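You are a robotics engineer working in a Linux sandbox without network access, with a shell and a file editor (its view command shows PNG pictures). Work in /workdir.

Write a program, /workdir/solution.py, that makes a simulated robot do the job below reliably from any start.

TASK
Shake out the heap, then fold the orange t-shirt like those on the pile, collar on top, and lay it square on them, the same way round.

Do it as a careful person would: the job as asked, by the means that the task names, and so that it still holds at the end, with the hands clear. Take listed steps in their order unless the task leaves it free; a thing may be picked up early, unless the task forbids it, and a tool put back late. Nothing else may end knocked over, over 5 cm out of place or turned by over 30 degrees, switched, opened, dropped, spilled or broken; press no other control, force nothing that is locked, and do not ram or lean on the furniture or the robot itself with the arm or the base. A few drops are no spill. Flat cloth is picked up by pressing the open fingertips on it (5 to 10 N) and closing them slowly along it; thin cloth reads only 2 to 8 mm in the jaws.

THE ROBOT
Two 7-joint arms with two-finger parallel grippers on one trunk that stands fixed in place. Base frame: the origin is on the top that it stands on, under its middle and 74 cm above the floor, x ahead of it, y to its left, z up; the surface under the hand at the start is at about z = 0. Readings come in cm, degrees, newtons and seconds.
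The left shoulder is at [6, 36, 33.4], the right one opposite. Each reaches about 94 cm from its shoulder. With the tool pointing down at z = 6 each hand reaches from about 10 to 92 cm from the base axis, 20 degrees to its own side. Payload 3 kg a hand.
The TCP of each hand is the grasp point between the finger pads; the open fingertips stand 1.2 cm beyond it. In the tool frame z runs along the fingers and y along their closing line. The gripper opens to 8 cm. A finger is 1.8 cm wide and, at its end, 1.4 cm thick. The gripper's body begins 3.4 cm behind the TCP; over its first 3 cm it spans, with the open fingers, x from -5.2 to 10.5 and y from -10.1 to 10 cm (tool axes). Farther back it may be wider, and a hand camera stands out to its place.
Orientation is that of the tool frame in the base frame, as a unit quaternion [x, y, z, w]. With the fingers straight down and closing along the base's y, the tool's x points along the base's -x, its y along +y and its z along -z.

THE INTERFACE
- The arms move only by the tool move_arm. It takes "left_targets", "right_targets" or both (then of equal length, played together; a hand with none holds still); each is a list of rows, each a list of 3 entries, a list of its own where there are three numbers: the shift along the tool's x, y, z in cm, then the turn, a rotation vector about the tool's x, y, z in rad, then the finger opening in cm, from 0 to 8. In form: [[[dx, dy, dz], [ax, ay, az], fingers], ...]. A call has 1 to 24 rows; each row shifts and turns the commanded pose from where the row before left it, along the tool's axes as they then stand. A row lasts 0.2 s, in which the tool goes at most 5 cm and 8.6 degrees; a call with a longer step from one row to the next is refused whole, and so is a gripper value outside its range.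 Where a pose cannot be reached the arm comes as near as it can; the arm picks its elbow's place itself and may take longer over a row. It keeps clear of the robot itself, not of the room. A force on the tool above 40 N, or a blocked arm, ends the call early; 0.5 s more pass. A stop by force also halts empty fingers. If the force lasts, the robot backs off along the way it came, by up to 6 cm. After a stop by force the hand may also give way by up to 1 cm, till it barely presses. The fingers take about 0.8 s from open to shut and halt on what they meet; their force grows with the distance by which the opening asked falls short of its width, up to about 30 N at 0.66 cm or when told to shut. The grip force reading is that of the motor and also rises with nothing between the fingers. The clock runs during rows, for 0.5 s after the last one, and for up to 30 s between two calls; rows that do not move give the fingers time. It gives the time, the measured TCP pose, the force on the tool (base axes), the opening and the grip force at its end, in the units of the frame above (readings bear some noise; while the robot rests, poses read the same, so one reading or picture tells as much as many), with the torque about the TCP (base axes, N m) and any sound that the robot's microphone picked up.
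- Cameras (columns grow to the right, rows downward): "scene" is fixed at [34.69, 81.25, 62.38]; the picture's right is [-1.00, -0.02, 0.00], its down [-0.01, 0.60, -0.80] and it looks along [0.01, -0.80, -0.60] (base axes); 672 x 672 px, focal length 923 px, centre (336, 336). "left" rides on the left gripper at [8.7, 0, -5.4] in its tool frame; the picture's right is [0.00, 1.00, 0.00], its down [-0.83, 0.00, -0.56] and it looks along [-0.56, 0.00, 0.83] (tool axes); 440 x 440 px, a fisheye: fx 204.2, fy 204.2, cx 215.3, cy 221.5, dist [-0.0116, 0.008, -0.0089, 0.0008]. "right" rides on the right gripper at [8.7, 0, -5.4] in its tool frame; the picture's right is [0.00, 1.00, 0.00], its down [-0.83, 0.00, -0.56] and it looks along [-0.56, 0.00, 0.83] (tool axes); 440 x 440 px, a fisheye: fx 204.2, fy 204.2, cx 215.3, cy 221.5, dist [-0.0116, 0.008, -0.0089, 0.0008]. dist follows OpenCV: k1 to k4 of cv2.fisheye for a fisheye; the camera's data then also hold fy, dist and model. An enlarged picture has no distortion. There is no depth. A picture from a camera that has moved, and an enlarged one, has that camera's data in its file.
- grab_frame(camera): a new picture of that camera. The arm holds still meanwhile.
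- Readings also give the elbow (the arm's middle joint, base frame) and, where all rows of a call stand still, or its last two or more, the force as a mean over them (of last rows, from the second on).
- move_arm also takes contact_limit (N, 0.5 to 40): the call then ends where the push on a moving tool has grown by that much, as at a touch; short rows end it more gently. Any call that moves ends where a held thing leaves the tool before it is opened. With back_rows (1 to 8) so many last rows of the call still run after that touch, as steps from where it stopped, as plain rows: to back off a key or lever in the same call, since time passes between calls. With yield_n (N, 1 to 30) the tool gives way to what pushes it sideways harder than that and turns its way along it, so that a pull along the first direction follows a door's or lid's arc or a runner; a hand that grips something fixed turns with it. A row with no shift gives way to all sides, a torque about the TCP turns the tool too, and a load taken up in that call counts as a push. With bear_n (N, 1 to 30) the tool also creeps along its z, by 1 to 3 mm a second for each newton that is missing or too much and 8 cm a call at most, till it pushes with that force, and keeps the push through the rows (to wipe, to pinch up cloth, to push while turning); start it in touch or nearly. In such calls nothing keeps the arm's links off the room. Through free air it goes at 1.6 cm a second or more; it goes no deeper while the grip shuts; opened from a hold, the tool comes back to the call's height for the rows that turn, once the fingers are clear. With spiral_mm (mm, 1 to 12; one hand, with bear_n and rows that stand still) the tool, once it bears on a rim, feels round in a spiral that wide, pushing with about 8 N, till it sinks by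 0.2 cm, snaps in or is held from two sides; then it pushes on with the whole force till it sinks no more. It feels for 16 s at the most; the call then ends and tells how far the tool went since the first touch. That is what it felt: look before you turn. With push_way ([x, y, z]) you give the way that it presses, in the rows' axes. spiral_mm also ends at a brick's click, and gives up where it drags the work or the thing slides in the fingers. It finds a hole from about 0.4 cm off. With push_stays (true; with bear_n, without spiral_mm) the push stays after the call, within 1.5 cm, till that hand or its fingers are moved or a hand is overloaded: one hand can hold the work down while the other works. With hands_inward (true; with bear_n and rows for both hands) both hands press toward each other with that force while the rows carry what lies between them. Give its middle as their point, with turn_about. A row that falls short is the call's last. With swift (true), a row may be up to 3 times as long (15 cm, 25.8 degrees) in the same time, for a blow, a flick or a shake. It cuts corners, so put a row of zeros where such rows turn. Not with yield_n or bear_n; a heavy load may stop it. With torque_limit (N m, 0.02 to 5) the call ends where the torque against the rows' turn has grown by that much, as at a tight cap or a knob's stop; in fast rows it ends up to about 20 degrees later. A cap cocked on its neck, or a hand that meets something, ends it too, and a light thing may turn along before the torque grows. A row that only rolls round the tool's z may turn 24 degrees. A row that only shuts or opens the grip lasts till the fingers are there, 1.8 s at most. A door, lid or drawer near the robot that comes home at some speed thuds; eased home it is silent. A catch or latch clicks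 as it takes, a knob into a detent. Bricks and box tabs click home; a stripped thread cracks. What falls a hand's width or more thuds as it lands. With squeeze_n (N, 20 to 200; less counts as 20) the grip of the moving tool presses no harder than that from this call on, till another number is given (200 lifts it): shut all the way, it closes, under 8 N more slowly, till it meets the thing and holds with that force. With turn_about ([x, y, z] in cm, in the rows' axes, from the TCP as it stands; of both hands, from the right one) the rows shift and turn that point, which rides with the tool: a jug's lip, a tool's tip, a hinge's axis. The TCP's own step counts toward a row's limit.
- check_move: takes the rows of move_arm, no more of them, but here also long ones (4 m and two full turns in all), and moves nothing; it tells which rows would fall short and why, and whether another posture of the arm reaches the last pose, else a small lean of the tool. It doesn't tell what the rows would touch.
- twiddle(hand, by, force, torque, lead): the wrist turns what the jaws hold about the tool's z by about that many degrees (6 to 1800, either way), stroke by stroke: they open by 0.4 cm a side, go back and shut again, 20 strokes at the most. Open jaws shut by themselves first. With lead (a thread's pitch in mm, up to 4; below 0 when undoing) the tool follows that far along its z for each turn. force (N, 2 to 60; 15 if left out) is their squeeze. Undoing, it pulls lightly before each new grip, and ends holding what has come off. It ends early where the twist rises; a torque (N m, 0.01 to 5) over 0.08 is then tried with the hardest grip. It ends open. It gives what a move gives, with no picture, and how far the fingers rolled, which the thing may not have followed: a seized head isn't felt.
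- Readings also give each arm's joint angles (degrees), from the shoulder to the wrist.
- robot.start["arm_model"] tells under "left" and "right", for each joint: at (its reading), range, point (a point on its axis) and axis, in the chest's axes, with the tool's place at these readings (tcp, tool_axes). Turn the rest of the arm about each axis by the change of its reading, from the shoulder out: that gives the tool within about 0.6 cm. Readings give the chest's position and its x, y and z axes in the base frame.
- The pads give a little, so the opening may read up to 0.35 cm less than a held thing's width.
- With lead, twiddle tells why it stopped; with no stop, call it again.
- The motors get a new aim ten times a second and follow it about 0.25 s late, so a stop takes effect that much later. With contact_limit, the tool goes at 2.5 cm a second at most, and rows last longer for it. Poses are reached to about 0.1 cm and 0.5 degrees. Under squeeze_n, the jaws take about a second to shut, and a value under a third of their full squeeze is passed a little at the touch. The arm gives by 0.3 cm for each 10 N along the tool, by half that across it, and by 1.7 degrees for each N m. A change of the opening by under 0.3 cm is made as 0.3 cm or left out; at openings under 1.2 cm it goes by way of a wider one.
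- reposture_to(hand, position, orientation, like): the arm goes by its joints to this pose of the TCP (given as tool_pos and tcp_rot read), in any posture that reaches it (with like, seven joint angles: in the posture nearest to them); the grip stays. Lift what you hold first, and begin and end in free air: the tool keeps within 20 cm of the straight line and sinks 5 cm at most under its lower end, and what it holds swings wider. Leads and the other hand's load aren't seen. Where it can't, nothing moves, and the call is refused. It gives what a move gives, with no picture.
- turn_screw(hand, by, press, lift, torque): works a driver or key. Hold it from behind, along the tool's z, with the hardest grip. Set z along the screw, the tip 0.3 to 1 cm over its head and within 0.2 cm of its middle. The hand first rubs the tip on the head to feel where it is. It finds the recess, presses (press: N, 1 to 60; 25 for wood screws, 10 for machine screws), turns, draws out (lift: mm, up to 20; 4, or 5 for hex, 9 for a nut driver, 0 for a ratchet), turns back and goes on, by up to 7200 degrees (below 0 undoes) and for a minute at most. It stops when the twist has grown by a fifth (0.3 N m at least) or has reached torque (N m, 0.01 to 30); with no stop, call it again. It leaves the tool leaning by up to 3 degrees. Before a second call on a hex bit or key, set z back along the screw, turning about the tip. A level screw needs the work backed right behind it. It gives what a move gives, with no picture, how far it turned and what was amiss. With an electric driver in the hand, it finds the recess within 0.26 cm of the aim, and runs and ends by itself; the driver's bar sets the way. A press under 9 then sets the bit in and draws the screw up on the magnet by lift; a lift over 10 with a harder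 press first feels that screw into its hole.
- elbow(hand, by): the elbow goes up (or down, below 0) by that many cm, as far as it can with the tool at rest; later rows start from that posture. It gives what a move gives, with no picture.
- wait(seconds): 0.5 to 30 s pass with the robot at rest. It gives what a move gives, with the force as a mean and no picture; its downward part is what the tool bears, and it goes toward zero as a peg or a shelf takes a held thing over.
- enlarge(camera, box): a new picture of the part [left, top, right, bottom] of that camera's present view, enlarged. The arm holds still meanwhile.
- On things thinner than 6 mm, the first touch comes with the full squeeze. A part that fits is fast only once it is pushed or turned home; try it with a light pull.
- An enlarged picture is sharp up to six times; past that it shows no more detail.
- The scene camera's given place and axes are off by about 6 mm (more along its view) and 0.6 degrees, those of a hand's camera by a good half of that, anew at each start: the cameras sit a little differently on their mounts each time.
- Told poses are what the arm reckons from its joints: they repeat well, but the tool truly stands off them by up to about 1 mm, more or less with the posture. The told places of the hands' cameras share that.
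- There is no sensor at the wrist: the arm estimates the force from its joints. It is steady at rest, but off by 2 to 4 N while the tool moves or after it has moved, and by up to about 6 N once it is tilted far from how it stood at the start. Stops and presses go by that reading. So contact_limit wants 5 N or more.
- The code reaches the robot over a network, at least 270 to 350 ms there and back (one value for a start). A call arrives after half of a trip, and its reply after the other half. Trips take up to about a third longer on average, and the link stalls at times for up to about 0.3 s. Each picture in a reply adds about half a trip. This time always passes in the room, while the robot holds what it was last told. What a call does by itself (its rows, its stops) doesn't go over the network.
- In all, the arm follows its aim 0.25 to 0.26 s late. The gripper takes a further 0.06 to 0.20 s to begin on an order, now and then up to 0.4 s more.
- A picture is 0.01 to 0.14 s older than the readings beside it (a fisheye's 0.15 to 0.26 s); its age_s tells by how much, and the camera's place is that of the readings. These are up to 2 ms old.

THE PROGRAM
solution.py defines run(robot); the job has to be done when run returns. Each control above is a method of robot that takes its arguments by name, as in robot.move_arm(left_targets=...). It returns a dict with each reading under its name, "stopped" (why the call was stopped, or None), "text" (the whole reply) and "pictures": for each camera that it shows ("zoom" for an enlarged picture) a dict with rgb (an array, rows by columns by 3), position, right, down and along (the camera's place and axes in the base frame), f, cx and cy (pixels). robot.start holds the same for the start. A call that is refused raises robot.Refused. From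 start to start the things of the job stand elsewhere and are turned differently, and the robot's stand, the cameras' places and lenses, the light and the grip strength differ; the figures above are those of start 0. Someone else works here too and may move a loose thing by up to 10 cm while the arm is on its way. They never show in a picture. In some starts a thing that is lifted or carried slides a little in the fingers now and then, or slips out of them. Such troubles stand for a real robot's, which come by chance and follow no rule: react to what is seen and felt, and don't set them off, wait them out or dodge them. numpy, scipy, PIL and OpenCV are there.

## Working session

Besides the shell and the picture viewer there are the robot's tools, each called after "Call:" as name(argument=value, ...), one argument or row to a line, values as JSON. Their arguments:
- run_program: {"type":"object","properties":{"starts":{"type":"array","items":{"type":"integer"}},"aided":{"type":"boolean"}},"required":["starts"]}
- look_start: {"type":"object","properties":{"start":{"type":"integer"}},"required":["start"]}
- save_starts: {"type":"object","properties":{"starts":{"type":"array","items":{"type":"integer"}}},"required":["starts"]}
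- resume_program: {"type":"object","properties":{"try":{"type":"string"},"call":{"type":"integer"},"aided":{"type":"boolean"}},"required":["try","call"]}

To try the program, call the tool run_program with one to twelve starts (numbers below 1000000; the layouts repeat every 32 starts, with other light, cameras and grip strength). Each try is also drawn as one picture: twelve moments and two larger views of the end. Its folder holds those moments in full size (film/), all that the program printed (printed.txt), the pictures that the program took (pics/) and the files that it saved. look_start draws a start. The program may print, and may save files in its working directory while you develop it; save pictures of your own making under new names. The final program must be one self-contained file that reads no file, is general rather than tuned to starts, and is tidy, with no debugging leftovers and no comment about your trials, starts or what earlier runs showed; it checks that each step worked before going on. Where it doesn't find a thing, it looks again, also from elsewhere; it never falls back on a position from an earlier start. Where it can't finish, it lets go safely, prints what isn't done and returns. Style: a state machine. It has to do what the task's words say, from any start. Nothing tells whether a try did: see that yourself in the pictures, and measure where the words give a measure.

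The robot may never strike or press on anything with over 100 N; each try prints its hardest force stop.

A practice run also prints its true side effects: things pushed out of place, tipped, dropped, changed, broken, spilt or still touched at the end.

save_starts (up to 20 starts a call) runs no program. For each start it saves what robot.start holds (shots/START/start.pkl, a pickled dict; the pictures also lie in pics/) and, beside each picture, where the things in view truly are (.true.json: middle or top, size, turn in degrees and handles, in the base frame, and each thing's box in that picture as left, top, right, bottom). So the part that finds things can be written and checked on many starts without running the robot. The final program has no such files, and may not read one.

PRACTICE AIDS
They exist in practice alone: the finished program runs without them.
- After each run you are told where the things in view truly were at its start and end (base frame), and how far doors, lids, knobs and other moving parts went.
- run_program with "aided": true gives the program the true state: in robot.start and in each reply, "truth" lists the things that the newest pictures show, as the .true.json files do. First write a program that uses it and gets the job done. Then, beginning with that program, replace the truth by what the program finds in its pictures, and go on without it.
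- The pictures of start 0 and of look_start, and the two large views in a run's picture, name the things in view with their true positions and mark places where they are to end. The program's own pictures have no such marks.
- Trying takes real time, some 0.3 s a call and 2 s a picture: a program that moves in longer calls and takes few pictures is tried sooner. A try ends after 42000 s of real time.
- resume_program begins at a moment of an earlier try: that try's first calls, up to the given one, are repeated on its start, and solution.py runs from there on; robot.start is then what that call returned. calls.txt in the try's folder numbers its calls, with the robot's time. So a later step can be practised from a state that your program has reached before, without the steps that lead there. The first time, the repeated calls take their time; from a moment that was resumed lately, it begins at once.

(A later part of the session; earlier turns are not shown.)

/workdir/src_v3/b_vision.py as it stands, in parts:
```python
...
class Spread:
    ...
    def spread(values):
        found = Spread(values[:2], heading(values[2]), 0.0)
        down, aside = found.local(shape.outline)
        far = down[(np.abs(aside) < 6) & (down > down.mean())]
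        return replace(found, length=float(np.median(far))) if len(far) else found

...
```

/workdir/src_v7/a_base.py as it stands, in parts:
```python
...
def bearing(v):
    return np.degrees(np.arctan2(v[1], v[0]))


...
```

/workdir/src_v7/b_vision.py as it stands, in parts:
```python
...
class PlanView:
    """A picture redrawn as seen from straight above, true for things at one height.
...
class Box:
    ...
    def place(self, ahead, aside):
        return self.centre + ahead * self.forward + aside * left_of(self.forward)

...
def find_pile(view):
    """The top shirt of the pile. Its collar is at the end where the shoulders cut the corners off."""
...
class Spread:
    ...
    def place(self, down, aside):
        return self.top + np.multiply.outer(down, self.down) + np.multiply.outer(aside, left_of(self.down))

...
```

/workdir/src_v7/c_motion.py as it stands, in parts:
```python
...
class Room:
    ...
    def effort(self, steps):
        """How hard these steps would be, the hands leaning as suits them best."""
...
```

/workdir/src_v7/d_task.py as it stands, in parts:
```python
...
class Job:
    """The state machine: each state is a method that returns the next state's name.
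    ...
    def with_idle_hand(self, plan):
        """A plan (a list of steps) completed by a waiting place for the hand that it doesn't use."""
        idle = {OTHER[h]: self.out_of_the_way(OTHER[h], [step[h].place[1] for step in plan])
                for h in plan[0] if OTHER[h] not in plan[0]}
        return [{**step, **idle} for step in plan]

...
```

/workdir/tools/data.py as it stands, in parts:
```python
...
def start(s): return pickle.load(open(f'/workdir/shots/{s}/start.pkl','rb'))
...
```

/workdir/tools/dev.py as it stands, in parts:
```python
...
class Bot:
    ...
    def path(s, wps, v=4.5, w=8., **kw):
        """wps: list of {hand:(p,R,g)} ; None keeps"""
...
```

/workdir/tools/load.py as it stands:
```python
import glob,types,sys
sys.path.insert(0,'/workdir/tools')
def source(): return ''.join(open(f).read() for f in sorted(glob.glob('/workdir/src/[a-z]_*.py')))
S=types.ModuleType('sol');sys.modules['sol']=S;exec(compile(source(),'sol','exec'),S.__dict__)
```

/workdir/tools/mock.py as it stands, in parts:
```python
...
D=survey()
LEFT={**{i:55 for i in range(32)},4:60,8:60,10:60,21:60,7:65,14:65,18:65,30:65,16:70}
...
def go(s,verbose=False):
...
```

```bash
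cd /workdir/tools; cat > /tmp/reach.py <<'E'
import sys; sys.path.insert(0,'/workdir/tools')
from load import S;from data import *;from layouts import WALL
import numpy as np
from mock import LEFT,D
for s in range(32):
    st=start(s); tc=S.PlanView(st['pictures']['right'],0,(22,48,-10,50)).table_colour
    p=S.find_pile(S.PlanView(D[s][1],4,(10,WALL[s]-1,LEFT[s]-132,0),tc))
    L=p.place(p.length/2,7.1);R=p.place(p.length/2,-7.1); r0=p.place(-p.length/2+4.5,-7.1)
    print(s,WALL[s],p.centre.round(1),'dir %.0f'%S.bearing(p.forward),'reach at collar %.1f'%np.linalg.norm(L-[6,36]),'wall gap %.1f'%(WALL[s]-max(L[0],R[0])),'release to base %.1f'%np.linalg.norm(r0-[6,-36]))
E
python3 /tmp/reach.py
```

```text
0 65 [ 33.8 -36. ] dir 11 reach at collar 73.0 wall gap 19.2 release to base 24.4
1 65 [ 31.2 -38.3] dir -0 reach at collar 76.3 wall gap 23.0 release to base 21.1
2 65 [ 39.7 -38. ] dir 25 reach at collar 74.9 wall gap 12.6 release to base 33.0
3 75 [ 51.7 -37. ] dir -11 reach at collar 89.2 wall gap 11.5 release to base 38.9
4 70 [ 41.1 -37.4] dir -9 reach at collar 82.6 wall gap 17.1 release to base 28.7
5 65 [ 37.1 -44.1] dir -8 reach at collar 85.8 wall gap 16.4 release to base 28.0
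6 75 [ 35.3 -45.9] dir 14 reach at collar 81.8 wall gap 27.5 release to base 30.9
7 65 [ 41.7 -34.3] dir -12 reach at collar 80.9 wall gap 11.6 release to base 28.6
8 70 [ 30.8 -35.9] dir 20 reach at collar 69.6 wall gap 26.5 release to base 23.0
9 55 [ 30.8 -42.4] dir 22 reach at collar 75.0 wall gap 11.5 release to base 26.6
10 60 [ 33.3 -36.9] dir 20 reach at collar 71.7 wall gap 14.3 release to base 25.8
11 50 [ 28.6 -42.7] dir -26 reach at collar 84.4 wall gap 9.0 release to base 17.7
12 75 [ 46.5 -46.6] dir 9 reach at collar 89.3 wall gap 16.9 release to base 40.1
13 65 [ 37.2 -35.2] dir 9 reach at collar 74.4 wall gap 16.2 release to base 27.3
14 75 [ 40.3 -29.3] dir -30 reach at collar 79.6 wall gap 22.1 release to base 25.8
15 75 [ 38.4 -41.1] dir 30 reach at collar 75.9 wall gap 23.8 release to base 33.6
16 70 [ 48.4 -26.6] dir -14 reach at collar 79.7 wall gap 9.6 release to base 35.0
17 65 [ 36.1 -43.2] dir -27 reach at collar 88.8 wall gap 16.2 release to base 23.9
18 55 [ 32.4 -31. ] dir 10 reach at collar 68.2 wall gap 10.9 release to base 21.8
19 65 [ 45.5 -40.1] dir 10 reach at collar 83.0 wall gap 7.7 release to base 36.8
20 65 [ 36.1 -44. ] dir 11 reach at collar 81.1 wall gap 17.0 release to base 30.1
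21 65 [ 32.2 -34.8] dir 16 reach at collar 70.1 wall gap 20.5 release to base 23.4
22 75 [ 54.9 -39.3] dir 9 reach at collar 88.6 wall gap 8.4 release to base 45.2
23 75 [ 38.6 -39.2] dir -9 reach at collar 82.5 wall gap 24.9 release to base 27.3
24 75 [ 38.5 -37.5] dir -31 reach at collar 85.7 wall gap 23.8 release to base 24.1
25 65 [ 35.2 -37. ] dir 21 reach at collar 72.4 wall gap 17.2 release to base 27.7
26 65 [ 33.7 -42.2] dir -18 reach at collar 84.8 wall gap 18.9 release to base 22.5
27 75 [ 37.9 -46.6] dir 4 reach at collar 85.7 wall gap 26.2 release to base 32.0
28 75 [ 46.7 -36.1] dir -16 reach at collar 86.4 wall gap 16.1 release to base 33.2
29 50 [ 32.7 -42.5] dir -8 reach at collar 82.2 wall gap 6.0 release to base 23.5
30 55 [ 30.  -25.5] dir -21 reach at collar 69.2 wall gap 12.3 release to base 16.8
31 75 [ 41.2 -35.2] dir 20 reach at collar 74.5 wall gap 21.3 release to base 32.7
```

```bash
cd /workdir; grep -E '^(39|4[0-4]|5[7-9]|60) ' runs/028_start477/log.txt | cut -c1-200; grep ' spread_out' runs/028_start457/log.txt | sed -n '7,9p' | cut -c1-200; python3 - <<'E'
import pickle,glob
for s in (477,457,458):
    d=pickle.load(open(sorted(glob.glob(f'/workdir/runs/028_start{s}/state*.pkl'),key=lambda f:int(f.split('state')[1][:-4]))[6],'rb'));print(s,d['state'],d['room']['wall'])
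E
cat tools/replan.py; python3 tools/rows.py 028 s=4 box=4,68,-35,40 tags=inspect per=6 grid=0 skip=2 flow=1
```

```text
39 spread_out move_arm t=94.1 n=8 L(37.2,15.5,1.6) g0.36 F(1.1,3.3,0.9) J(38,20,-3,152,23,18,11) R(36.5,-10.9,1.7) g0.27 F(0.0,0.1,0.8) J(19,22,16,149,-1,18,37)  
40 spread_out move_arm t=97.7 n=12 L(28.8,13.5,52.5) g0.33 F(2.5,-0.1,-0.5) J(53,-41,-5,128,-4,94,49) R(28.8,-13.8,52.4) g0.27 F(-0.6,-0.9,-1.0) J(21,-44,14,128,10,94,32)  
41 spread_out move_arm t=100.2 n=8 L(29.0,13.7,52.5) g0.33 F(1.7,1.5,-0.8) J(53,-41,-5,128,-4,94,48) R(29.0,-13.7,52.5) g0.27 F(1.1,1.0,-0.5) J(21,-43,15,128,10,94,32)  
42 spread_out move_arm t=103.7 n=12 L(7.0,13.7,41.5) g0.33 F(0.7,2.2,-0.8) J(62,-64,10,154,18,94,66) R(7.0,-13.8,41.6) g0.27 F(-0.2,1.4,0.8) J(35,-72,24,152,30,105,47)  
43 spread_out move_arm t=107.2 n=8 L(45.1,13.7,2.7) g0.36 F(1.9,-1.2,-0.4) J(44,25,-11,140,-68,25,99) R(44.8,-13.7,2.4) g0.27 F(0.3,1.2,1.0) J(-8,31,38,140,-89,39,107)  
44 spread_out move_arm t=114.4 n=7 L(44.1,12.8,5.3) g3.06 F(2.6,3.3,-0.7) J(44,19,-9,142,-64,28,96) R(43.8,-13.1,5.2) g2.94 F(-0.8,-4.2,1.1) J(-9,25,41,142,-83,38,104)  
57 spread_out move_arm t=144.5 n=12 L(7.0,14.0,39.4) g0.27 F(1.2,3.0,-0.1) J(17,-80,34,151,36,115,33) R(7.0,-14.1,39.5) g0.24 F(-0.5,0.8,-0.8) J(26,-75,31,152,33,110,40)  
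58 spread_out move_arm t=149.8 n=8 L(45.1,14.1,2.7) g0.27 F(2.9,-1.0,0.7) J(69,29,-35,142,-51,16,88) R(44.9,-13.8,2.5) g0.24 F(-0.6,1.0,0.3) J(-84,-44,135,145,46,6,13)  
59 spread_out move_arm t=152.5 n=7 L(44.1,13.1,5.4) g2.97 F(2.3,0.7,-2.1) J(70,23,-34,144,-50,20,86) R(43.9,-13.1,5.2) g3.03 F(0.6,1.3,0.7) J(-75,-42,127,147,44,10,16)  
60 spread_out move_arm t=153.8 n=2 L(44.1,13.1,11.3) g2.97 F(3.8,-0.6,0.4) J(70,9,-36,148,-51,23,82) R(43.9,-13.1,11.2) g3.03 F(0.8,1.0,0.3) J(-69,-26,114,152,40,14,9)  
42 spread_out move_arm t=96.2 n=12 L(7.0,13.1,41.4) g0.26 F(0.5,-1.4,0.2) J(41,-69,22,152,28,101,52) R(7.0,-13.1,41.4) g0.42 F(-1.2,1.3,-1.8) J(33,-72,26,151,32,105,46)  
43 spread_out move_arm t=99.4 n=9 L(50.3,13.0,2.6) g0.26 F(-0.1,0.3,0.4) J(22,28,3,133,-77,19,99) R(50.5,-12.8,2.7) g0.38 F(-1.0,-0.3,-1.4) J(23,28,5,132,-73,26,96)  
44 spread_out move_arm t=101.7 n=7 L(49.3,12.5,5.4) g3.01 F(0.2,-0.1,-0.4) J(22,23,5,137,-72,20,95) R(49.4,-12.1,5.4) g3.01 F(2.1,0.9,-0.6) J(23,23,6,135,-70,27,93)  
477 spread_out 49.333333333333506
457 spread_out 54.66666666666688
458 spread_out 60.333333333333584
# replan.py RUNDIR CALL : run one state offline from a saved state with a kinematic stand-in robot; print the poses
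import sys,pickle,numpy as np
sys.path.insert(0,'/workdir/tools')
from load import S
from scipy.spatial.transform import Rotation as Rot
np.set_printoptions(precision=1,suppress=True,linewidth=200)
def thaw(v):
    if isinstance(v, dict): return {k: thaw(x) for k, x in v.items()}
    if isinstance(v, list): return [thaw(x) for x in v]
    if isinstance(v, tuple) and len(v) == 3 and isinstance(v[0], str) and v[0] == 'obj':
        o = object.__new__(getattr(S,v[1])); o.__dict__.update(thaw(v[2])); return o
    return v
class Bot:
    class Refused(Exception): pass
    def __init__(m,start,r): m.start=start;m.r=dict(r);m.show=True
    def move_arm(m,left_targets=None,right_targets=None,**k):
        r=dict(m.r);out=[]
        for h,rows in(('left',left_targets),('right',right_targets)):
            if not rows: continue
            p=np.array(r[h+'_tool_pos']);R=Rot.from_quat(r[h+'_tcp_rot'])
            for d,a,g in rows: p=p+R.apply(d);R=R*Rot.from_rotvec(a);r[h+'_finger_gap']=max(g,.3)
            r[h+'_tool_pos']=p.tolist();r[h+'_tcp_rot']=R.as_quat().tolist();r[h+'_elbow']=[0,0,99];M=R.as_matrix()
            out.append(f"{h[0]} {p} cam {S.bearing(M[:2,0]):.0f} lean {S.unit(-M[:2,2])*np.degrees(np.arccos(min(-M[2,2],1)))} g {g:.1f} n {len(rows)}")
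        if m.show: print('  ',' | '.join(out),k or '')
        r['stopped']=None;m.r=r;return r
    def elbow(m,**k): return m.r
    def reposture_to(m,**k): return m.r
def job_at(run,call):
    d=pickle.load(open(f'/workdir/runs/{run}/state{call}.pkl','rb'));r=d.pop('readings');job=S.Job(Bot(d.pop('start'),r));st=d.pop('state')
    job.arms.readings=r;job.arms.aims=thaw(d.pop('aims'));job.room.__dict__.update(thaw(d.pop('room')));job.__dict__.update(thaw(d));return job,st
if __name__=='__main__':
    job,st=job_at(sys.argv[1],sys.argv[2]);print(st);print(getattr(job,sys.argv[3] if len(sys.argv)>3 else st)())
(768, 1800, 3)
```

View /workdir/viz/a.png

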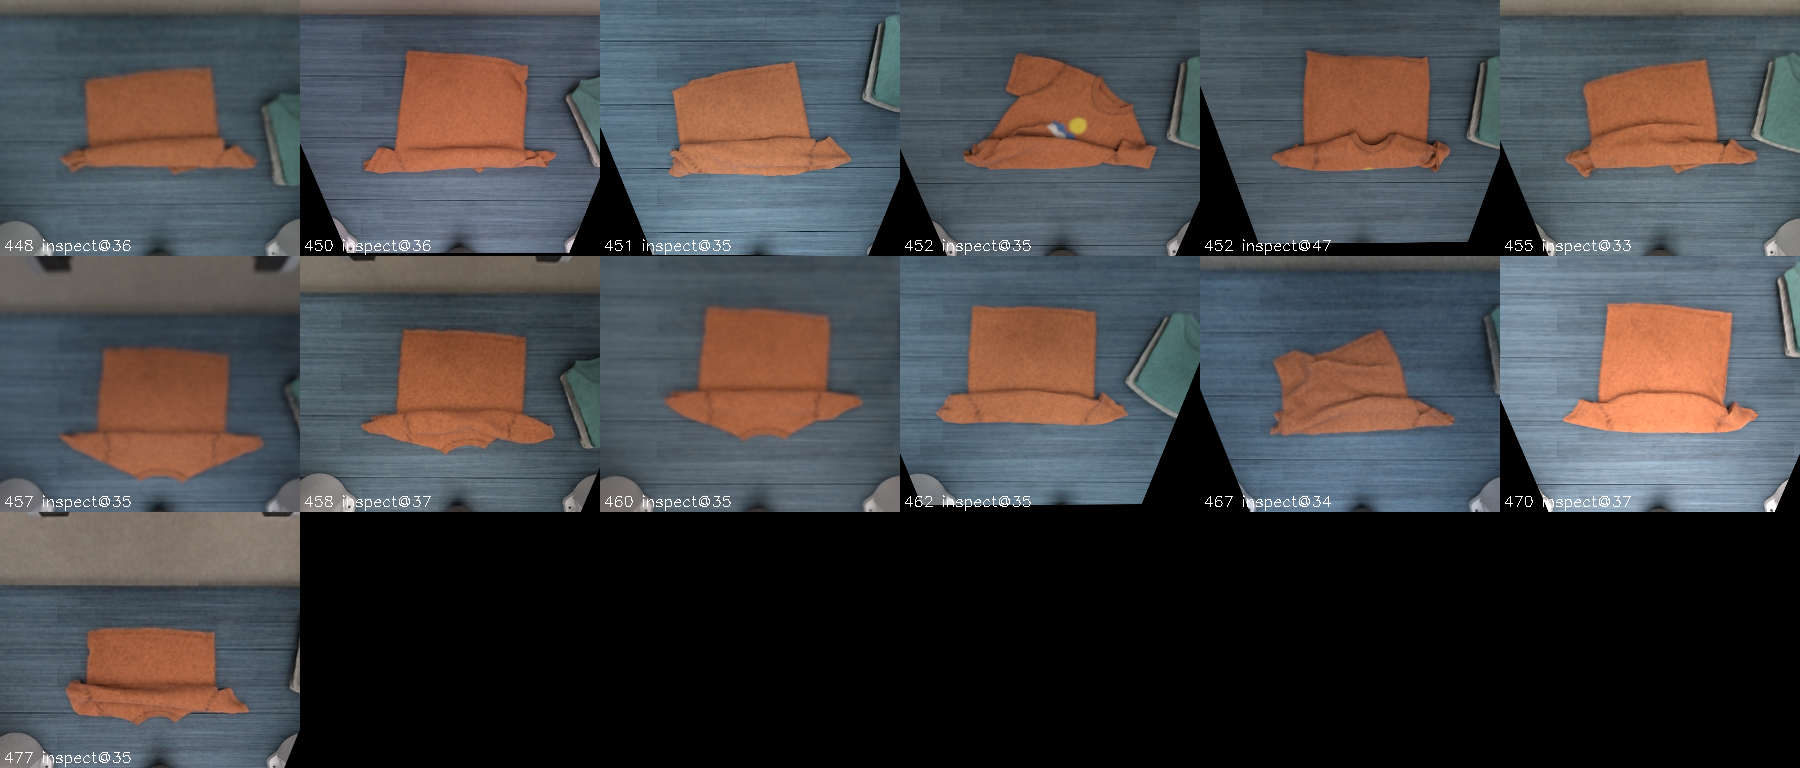

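```bash
cd /workdir/tools; cat > /tmp/side.py <<'E'
import sys; sys.path.insert(0,'/workdir/tools')
import mock; from mock import S,np
orig=S.Job.easiest
def easiest(self,plans,drawbacks=None):
    if self.state=='fold_side':
        print(' side',self.side,'top',self.spread.top,'wall %.1f'%self.room.wall)
        for p in plans:
            e=self.room.effort(self.with_idle_hand(p))
            if e<1000: print('   ',{h[0]:(a.place[:2].round(1).tolist(),round(a.yaw)) for h,a in p[0].items()},'%.0f'%e,[round(self.room.effort([s])/1.3) for s in self.with_idle_hand(p)]) if len(p[0])==2 or e<30 else 0
    return orig(self,plans,drawbacks)
S.Job.easiest=easiest
for s in map(int,sys.argv[1:]): mock.go(s)
E
OMP_NUM_THREADS=1 python3 /tmp/side.py 29 18 30 9 | cut -c1-170
```

```text
 side left top [7.2 0.6] wall 50.0
    {'l': ([45.0, 15.0], 0)} 17 [15, 2, 2]
    {'r': ([45.0, 15.0], 0)} 7 [6, 1, 2]
    {'l': ([45.0, 15.0], 0), 'r': ([20.8, 21.3], 0)} 24 [18, 20, 7]
    {'l': ([45.0, 15.0], 0), 'r': ([20.8, 21.3], 180)} 51 [32, 43, 7]
 side right top [7.3 0.5] wall 50.0
    {'l': ([45.1, -14.0], 0)} 8 [7, 2, 2]
    {'r': ([45.1, -14.0], 0)} 17 [15, 2, 2]
    {'l': ([45.1, -14.0], 0), 'r': ([20.8, -20.1], 0)} 39 [34, 6, 12]
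    {'r': ([45.1, -14.0], 0), 'l': ([20.8, -20.1], 0)} 34 [27, 25, 17]
The shirt lies folded on the pile.
29 wall 50 ['stack', 'check'] 18 N 22 T 7.0 top 7,0 L 32  rl l draw11@32 g30.4 side rows 619 calls 98 cpu 12 | w_in.pin.r(10,-25) _hem.pin.l(5,35) tack.pin.r(15,-35)
 side left top [10.9  7.2] wall 55.0
    {'l': ([49.9, 21.8], 0)} 16 [14, 2, 2]
    {'r': ([49.9, 21.8], 0)} 5 [5, 1, 1]
    {'l': ([49.9, 21.8], 0), 'r': ([24.3, 28.1], 0)} 44 [39, 6, 4]
    {'l': ([49.9, 21.8], 0), 'r': ([24.3, 28.1], 180)} 57 [21, 49, 4]
 side right top [11.   7.4] wall 55.0
    {'l': ([50.0, -7.2], 0)} 8 [7, 2, 2]
    {'r': ([50.0, -7.2], 0)} 11 [10, 2, 2]
    {'l': ([50.0, -7.2], 0), 'r': ([24.5, -13.4], 0)} 14 [12, 3, 3]
    {'l': ([50.0, -7.2], 0), 'r': ([24.5, -13.4], 180)} 14 [12, 10, 4]
The shirt lies folded on the pile.
18 wall 55 ['stack', 'check'] 18 N 22 T 7.0 top 11,7 L 34  r rl draw10@33 g32.1 END rows 647 calls 100 cpu 13 | _hem.pin.l(0,25) tack.pin.l(10,25) tack.pin.r(10,-35)
 side left top [10.9 15.1] wall 55.0
    {'l': ([50.1, 29.7], 0)} 22 [19, 4, 4]
    {'r': ([50.1, 29.7], 0)} 12 [10, 1, 1]
 side right top [11.  15.2] wall 55.0
    {'l': ([49.8, 0.7], 0)} 9 [7, 2, 2]
    {'r': ([49.8, 0.7], 0)} 8 [7, 1, 1]
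    {'l': ([49.8, 0.7], 0), 'r': ([24.4, -5.6], 0)} 12 [10, 4, 3]
    {'l': ([49.8, 0.7], 0), 'r': ([24.4, -5.6], 180)} 23 [10, 19, 4]
The shirt lies folded on the pile.
30 wall 55 ['stack', 'check'] 18 N 22 T 8.5 top 11,15 L 34  r rl draw10@34 g31.8 END rows 669 calls 100 cpu 13 | _hem.pin.l(0,25) tack.pin.l(15,25) tack.pin.r(10,-20)
 side left top [10.9  0.5] wall 55.0
    {'l': ([50.0, 15.0], 0)} 14 [13, 2, 2]
    {'r': ([50.0, 15.0], 0)} 6 [6, 1, 2]
    {'l': ([50.0, 15.0], 0), 'r': ([24.4, 21.3], 0)} 21 [18, 5, 4]
    {'l': ([50.0, 15.0], 0), 'r': ([24.4, 21.3], 180)} 30 [26, 16, 4]
 side right top [11.   0.6] wall 55.0
    {'l': ([50.0, -14.0], 0)} 6 [5, 1, 2]
    {'r': ([50.0, -14.0], 0)} 14 [12, 2, 2]
    {'l': ([50.0, -14.0], 0), 'r': ([24.5, -20.2], 0)} 27 [24, 3, 5]
    {'r': ([50.0, -14.0], 0), 'l': ([24.5, -20.2], -180)} 110 [98, 12, 14]
    {'r': ([50.0, -14.0], 0), 'l': ([24.5, -20.2], 0)} 110 [98, 12, 11]
The shirt lies folded on the pile.
9 wall 55 ['stack', 'check'] 18 N 22 T 7.0 top 11,0 L 34  rl l draw10@34 g31.6 END rows 608 calls 98 cpu 13 | w_in.pin.r(10,-25) _hem.pin.l(0,35) tack.pin.l(10,20) tack.p
```

```bash
cd /workdir; cat > tools/press.py <<'E'
# press.py RUN [states]: z before the press, after it, after closing
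import re,glob,sys,numpy as np
for d in sorted(glob.glob(f'/workdir/runs/{sys.argv[1]}_start*')):
    R=[]
    for l in open(d+'/log.txt'):
        m=re.findall(r'([LR])\(([^)]*)\) g([\d.]+) F\(([^)]*)\)',l)
        if len(m)==2: R.append((l.split()[0],l.split()[1],{h:(float(p.split(',')[2]),float(g),float(F.split(',')[2])) for h,p,g,F in m}))
    out=[]
    for k in range(2,len(R)):
        for h in 'LR':
            if R[k-1][2][h][1]>2.8 and R[k][2][h][1]<1.4 and R[k][2][h][0]<9 and (len(sys.argv)<3 or R[k][1] in sys.argv[2:]):
                a,b,c=(R[j][2][h] for j in (k-2,k-1,k)); out.append(f"{R[k][1][-4:]}{h} {a[0]}({a[2]:+.0f})>{b[0]}({b[2]:+.0f})>{c[0]} g{c[1]:.2f}")
    print(d[-3:],' | '.join(out))
E
python3 tools/press.py 028 draw_in fold_hem stack; python3 tools/press.py 028 spread_out hang
```

```text
448 _hemL 3.0(+0)>2.0(+2)>1.8 g0.49 | _hemR 3.2(-0)>2.2(-1)>1.9 g0.54 | tackL 3.7(+0)>2.8(-0)>2.2 g0.78 | tackR 3.9(-0)>3.1(-0)>2.1 g0.76 | tackL 8.8(-0)>7.9(+2)>6.8 g0.38 | tackR 7.5(+1)>6.8(+0)>6.1 g0.73
450 _hemL 3.1(+2)>2.1(+2)>1.9 g0.40 | _hemR 3.1(+0)>2.2(+1)>1.9 g0.47 | tackL 3.6(+0)>2.6(+1)>2.0 g0.84 | tackR 3.9(+0)>3.0(-1)>2.2 g0.71
451 _hemL 3.0(-0)>1.9(+0)>1.8 g0.67 | _hemR 3.0(+4)>2.4(+4)>1.9 g0.54 | tackL 3.8(+0)>2.8(-1)>2.1 g0.83 | tackR 3.8(+3)>3.2(+4)>2.7 g0.80
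452 _hemL 3.1(-0)>2.1(+0)>2.0 g0.69 | _hemR 3.1(+2)>2.5(+2)>1.9 g0.45 | tackL 3.8(-0)>2.8(-0)>2.2 g0.69 | tackR 3.9(+2)>3.0(+2)>2.2 g0.72
455 _hemL 3.0(-0)>2.1(+1)>2.0 g0.49 | _hemR 3.0(-0)>2.1(+1)>1.9 g0.58 | tackL 3.7(+0)>2.7(+1)>2.2 g0.79 | tackR 3.9(+2)>3.3(+2)>2.9 g0.74
457 w_inL 3.4(+1)>2.8(+1)>1.6 g0.35 | w_inR 3.8(-1)>3.0(+0)>1.9 g0.22 | _hemL 3.0(+1)>2.1(+4)>1.9 g0.42 | _hemR 3.3(-0)>2.7(-2)>1.9 g0.61 | tackL 3.8(+0)>2.7(+2)>2.1 g0.93 | tackR 4.0(+0)>3.4(+1)>2.9 g0.51
458 w_inL 3.7(-0)>2.6(-1)>1.7 g0.34 | w_inR 3.8(-2)>2.4(-2)>1.9 g0.34 | _hemL 3.0(+1)>2.4(+1)>1.8 g0.65 | _hemR 3.0(-1)>2.0(+1)>1.9 g0.54 | tackL 3.6(-1)>2.6(+1)>2.2 g0.82 | tackR 4.1(-2)>3.0(-2)>2.0 g0.82
460 _hemL 3.0(-0)>1.8(+2)>1.8 g0.52 | _hemR 3.0(+2)>2.2(+1)>1.9 g0.47 | tackL 3.7(+1)>2.8(+1)>2.0 g0.83 | tackR 3.9(-1)>3.0(-0)>2.1 g0.99
462 _hemL 3.0(+0)>2.1(+0)>1.8 g0.55 | _hemR 2.9(+1)>2.2(+3)>1.9 g0.35 | tackL 3.8(-0)>3.1(+1)>2.8 g0.74 | tackR 3.7(+1)>3.1(+1)>2.2 g0.74
467 _hemL 3.2(+1)>2.5(-0)>1.9 g0.38 | _hemR 3.2(+0)>2.5(+0)>1.8 g0.27 | tackL 3.8(+1)>3.1(+0)>2.2 g0.70 | tackR 4.1(+1)>3.5(+1)>2.5 g0.75
470 _hemL 3.0(+0)>2.0(+1)>1.9 g0.53 | _hemR 3.0(-2)>2.1(+0)>1.9 g0.51 | tackL 3.8(-0)>2.8(-0)>2.1 g0.80 | tackR 3.8(-2)>2.8(-1)>2.1 g0.74
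477 w_inL 3.6(+0)>2.7(+2)>2.0 g0.45 | w_inR 3.9(-0)>3.0(-1)>2.2 g0.00 | w_inL 3.6(+0)>2.7(+1)>2.2 g0.39 | w_inR 4.2(-1)>3.2(-1)>2.5 g0.00 | w_inL 3.7(+0)>2.8(+1)>2.1 g0.36 | w_inR 3.9(-1)>3.0(-0)>2.3 g0.15 | _hemL 3.2(-0)>2.5(-0)>1.8 g0.42 | _hemR 3.6(-1)>2.8(+1)>2.3 g0.00 | _hemL 3.2(+2)>2.8(+0)>2.1 g0.48 | _hemR 3.7(-0)>2.9(-0)>2.5 g0.00 | _hemL 3.3(-1)>2.4(-0)>1.7 g0.45 | _hemR 3.7(+0)>3.0(+0)>2.6 g0.00
448 hangL 2.4(-2)>1.6(+4)>1.6 g0.43 | _outL 2.4(-0)>1.6(+1)>1.5 g0.38 | _outR 2.4(+0)>1.6(+0)>1.6 g0.27
450 hangL 2.5(+0)>1.8(+1)>1.7 g0.40 | _outL 2.4(-1)>1.5(+2)>1.6 g0.31 | _outR 2.5(+0)>1.7(+1)>1.6 g0.25
451 hangL 2.5(-2)>1.6(+4)>1.6 g0.38 | _outL 2.6(-1)>1.7(+2)>1.6 g0.27 | _outR 2.4(+1)>1.9(+1)>1.6 g0.27
452 hangL 2.5(+1)>1.9(+0)>1.6 g0.39 | _outL 2.4(+1)>1.6(+2)>1.7 g0.24 | _outR 2.3(+1)>2.0(+2)>1.6 g0.21
455 hangL 2.5(+1)>1.8(+2)>1.7 g0.40 | _outL 2.4(+0)>1.7(+2)>1.6 g0.42 | _outR 2.4(+1)>1.9(+1)>1.5 g0.36
457 hangL 2.6(-0)>1.8(+0)>1.7 g0.42 | _outL 2.4(-2)>1.6(+2)>1.6 g0.26 | _outR 2.4(-1)>1.6(+2)>1.7 g0.42
458 hangL 2.6(-1)>1.8(+4)>1.7 g0.44 | _outL 2.4(-1)>1.6(+1)>1.6 g0.34 | _outR 2.4(-1)>1.6(+4)>1.6 g0.51
460 hangL 2.5(+0)>1.8(+1)>1.6 g0.44 | _outL 2.4(+1)>1.6(-0)>1.5 g0.39 | _outR 2.4(+1)>1.8(+3)>1.6 g0.47
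462 hangL 2.5(-1)>1.7(+1)>1.6 g0.39 | _outL 2.3(-0)>1.5(+2)>1.5 g0.31 | _outR 2.4(-0)>1.6(+4)>1.6 g0.23
467 hangL 2.5(+2)>1.9(-1)>1.5 g0.45 | _outL 2.5(-1)>1.8(+0)>1.7 g0.30 | _outR 2.4(+0)>1.7(+1)>1.6 g0.21
470 hangL 2.5(+0)>1.7(+3)>1.6 g0.40 | _outL 2.4(-1)>1.5(+4)>1.5 g0.25 | _outR 2.4(+0)>1.7(+0)>1.6 g0.25
477 hangL 2.5(+1)>1.8(+0)>1.6 g0.42 | _outL 2.5(-0)>1.7(+1)>1.6 g0.36 | _outR 2.5(-1)>1.6(+4)>1.7 g0.27 | _outL 3.0(+1)>2.3(+2)>1.9 g0.27 | _outR 2.2(+1)>1.6(+1)>1.6 g0.24
```

```bash
cd /workdir; cat > /tmp/e.py <<'E'
import glob,pickle,numpy as np,re
for run in ('026','027','028'):
  for d in sorted(glob.glob(f'/workdir/runs/{run}_start*')):
    out=[]
    for f in sorted(glob.glob(d+'/state*.pkl'),key=lambda f:int(f.split('state')[1][:-4])):
        s=pickle.load(open(f,'rb'))
        if s['state']=='shake_open': out.append('%.0f'%np.linalg.norm(s['ends'][0]-s['ends'][1]))
        if s['state'] in('spread_out','turn_over'): out.append('hem%.1f/%.0f'%(s['hem'][2]['error'],s['hem'][2]['width']))
    print(d[-3:],*out,end=' | ')
  print()
E
python3 /tmp/e.py; cat tools/sub.py
```

```text
384 hem4.5/31 hem0.0/31 | 386 46 hem1.1/31 hem0.8/31 | 387 46 hem0.8/31 | 389 44 hem4.0/31 | 391 45 46 hem0.9/31 | 393 48 46 hem2.4/32 | 394 47 hem0.7/31 | 395 46 45 46 hem0.9/32 | 398 45 hem0.9/31 | 400 47 hem0.7/31 | 406 44 hem0.9/32 | 413 44 41 hem0.8/32 hem0.0/31 | 
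416 45 hem0.9/31 | 417 46 hem0.6/31 | 419 47 46 hem1.0/32 | 420 47 hem1.3/31 41 | 424 46 hem0.9/31 | 425 47 hem0.8/31 | 426 44 44 hem0.6/31 | 428 45 hem0.8/31 | 433 44 hem1.7/31 | 435 46 hem0.7/31 | 437 45 hem0.7/31 hem3.5/32 | 445 45 41 hem1.1/32 | 
448 46 hem1.0/32 | 450 45 hem2.2/30 | 451 44 hem2.0/31 | 452 43 43 hem1.2/31 | 455 45 hem1.4/31 | 457 47 hem1.0/31 | 458 47 hem0.7/31 | 460 47 hem1.2/31 | 462 45 hem0.8/31 | 467 45 hem3.4/29 | 470 46 hem0.8/31 | 477 45 hem1.1/31 hem0.0/31 | 
def sub(f,a,b,n=1):
    s=open(f).read(); assert s.count(a)>=1,(f,a); assert n==0 or s.count(a)==n,(f,a,s.count(a)); open(f,'w').write(s.replace(a,b))
def between(f,a,b,new):
    s=open(f).read(); i=s.index(a); j=s.index(b,i); open(f,'w').write(s[:i]+new+s[j:])
A,B,C,D=['/workdir/src/'+n+'.py' for n in ('a_base','b_vision','c_motion','d_task')]
```

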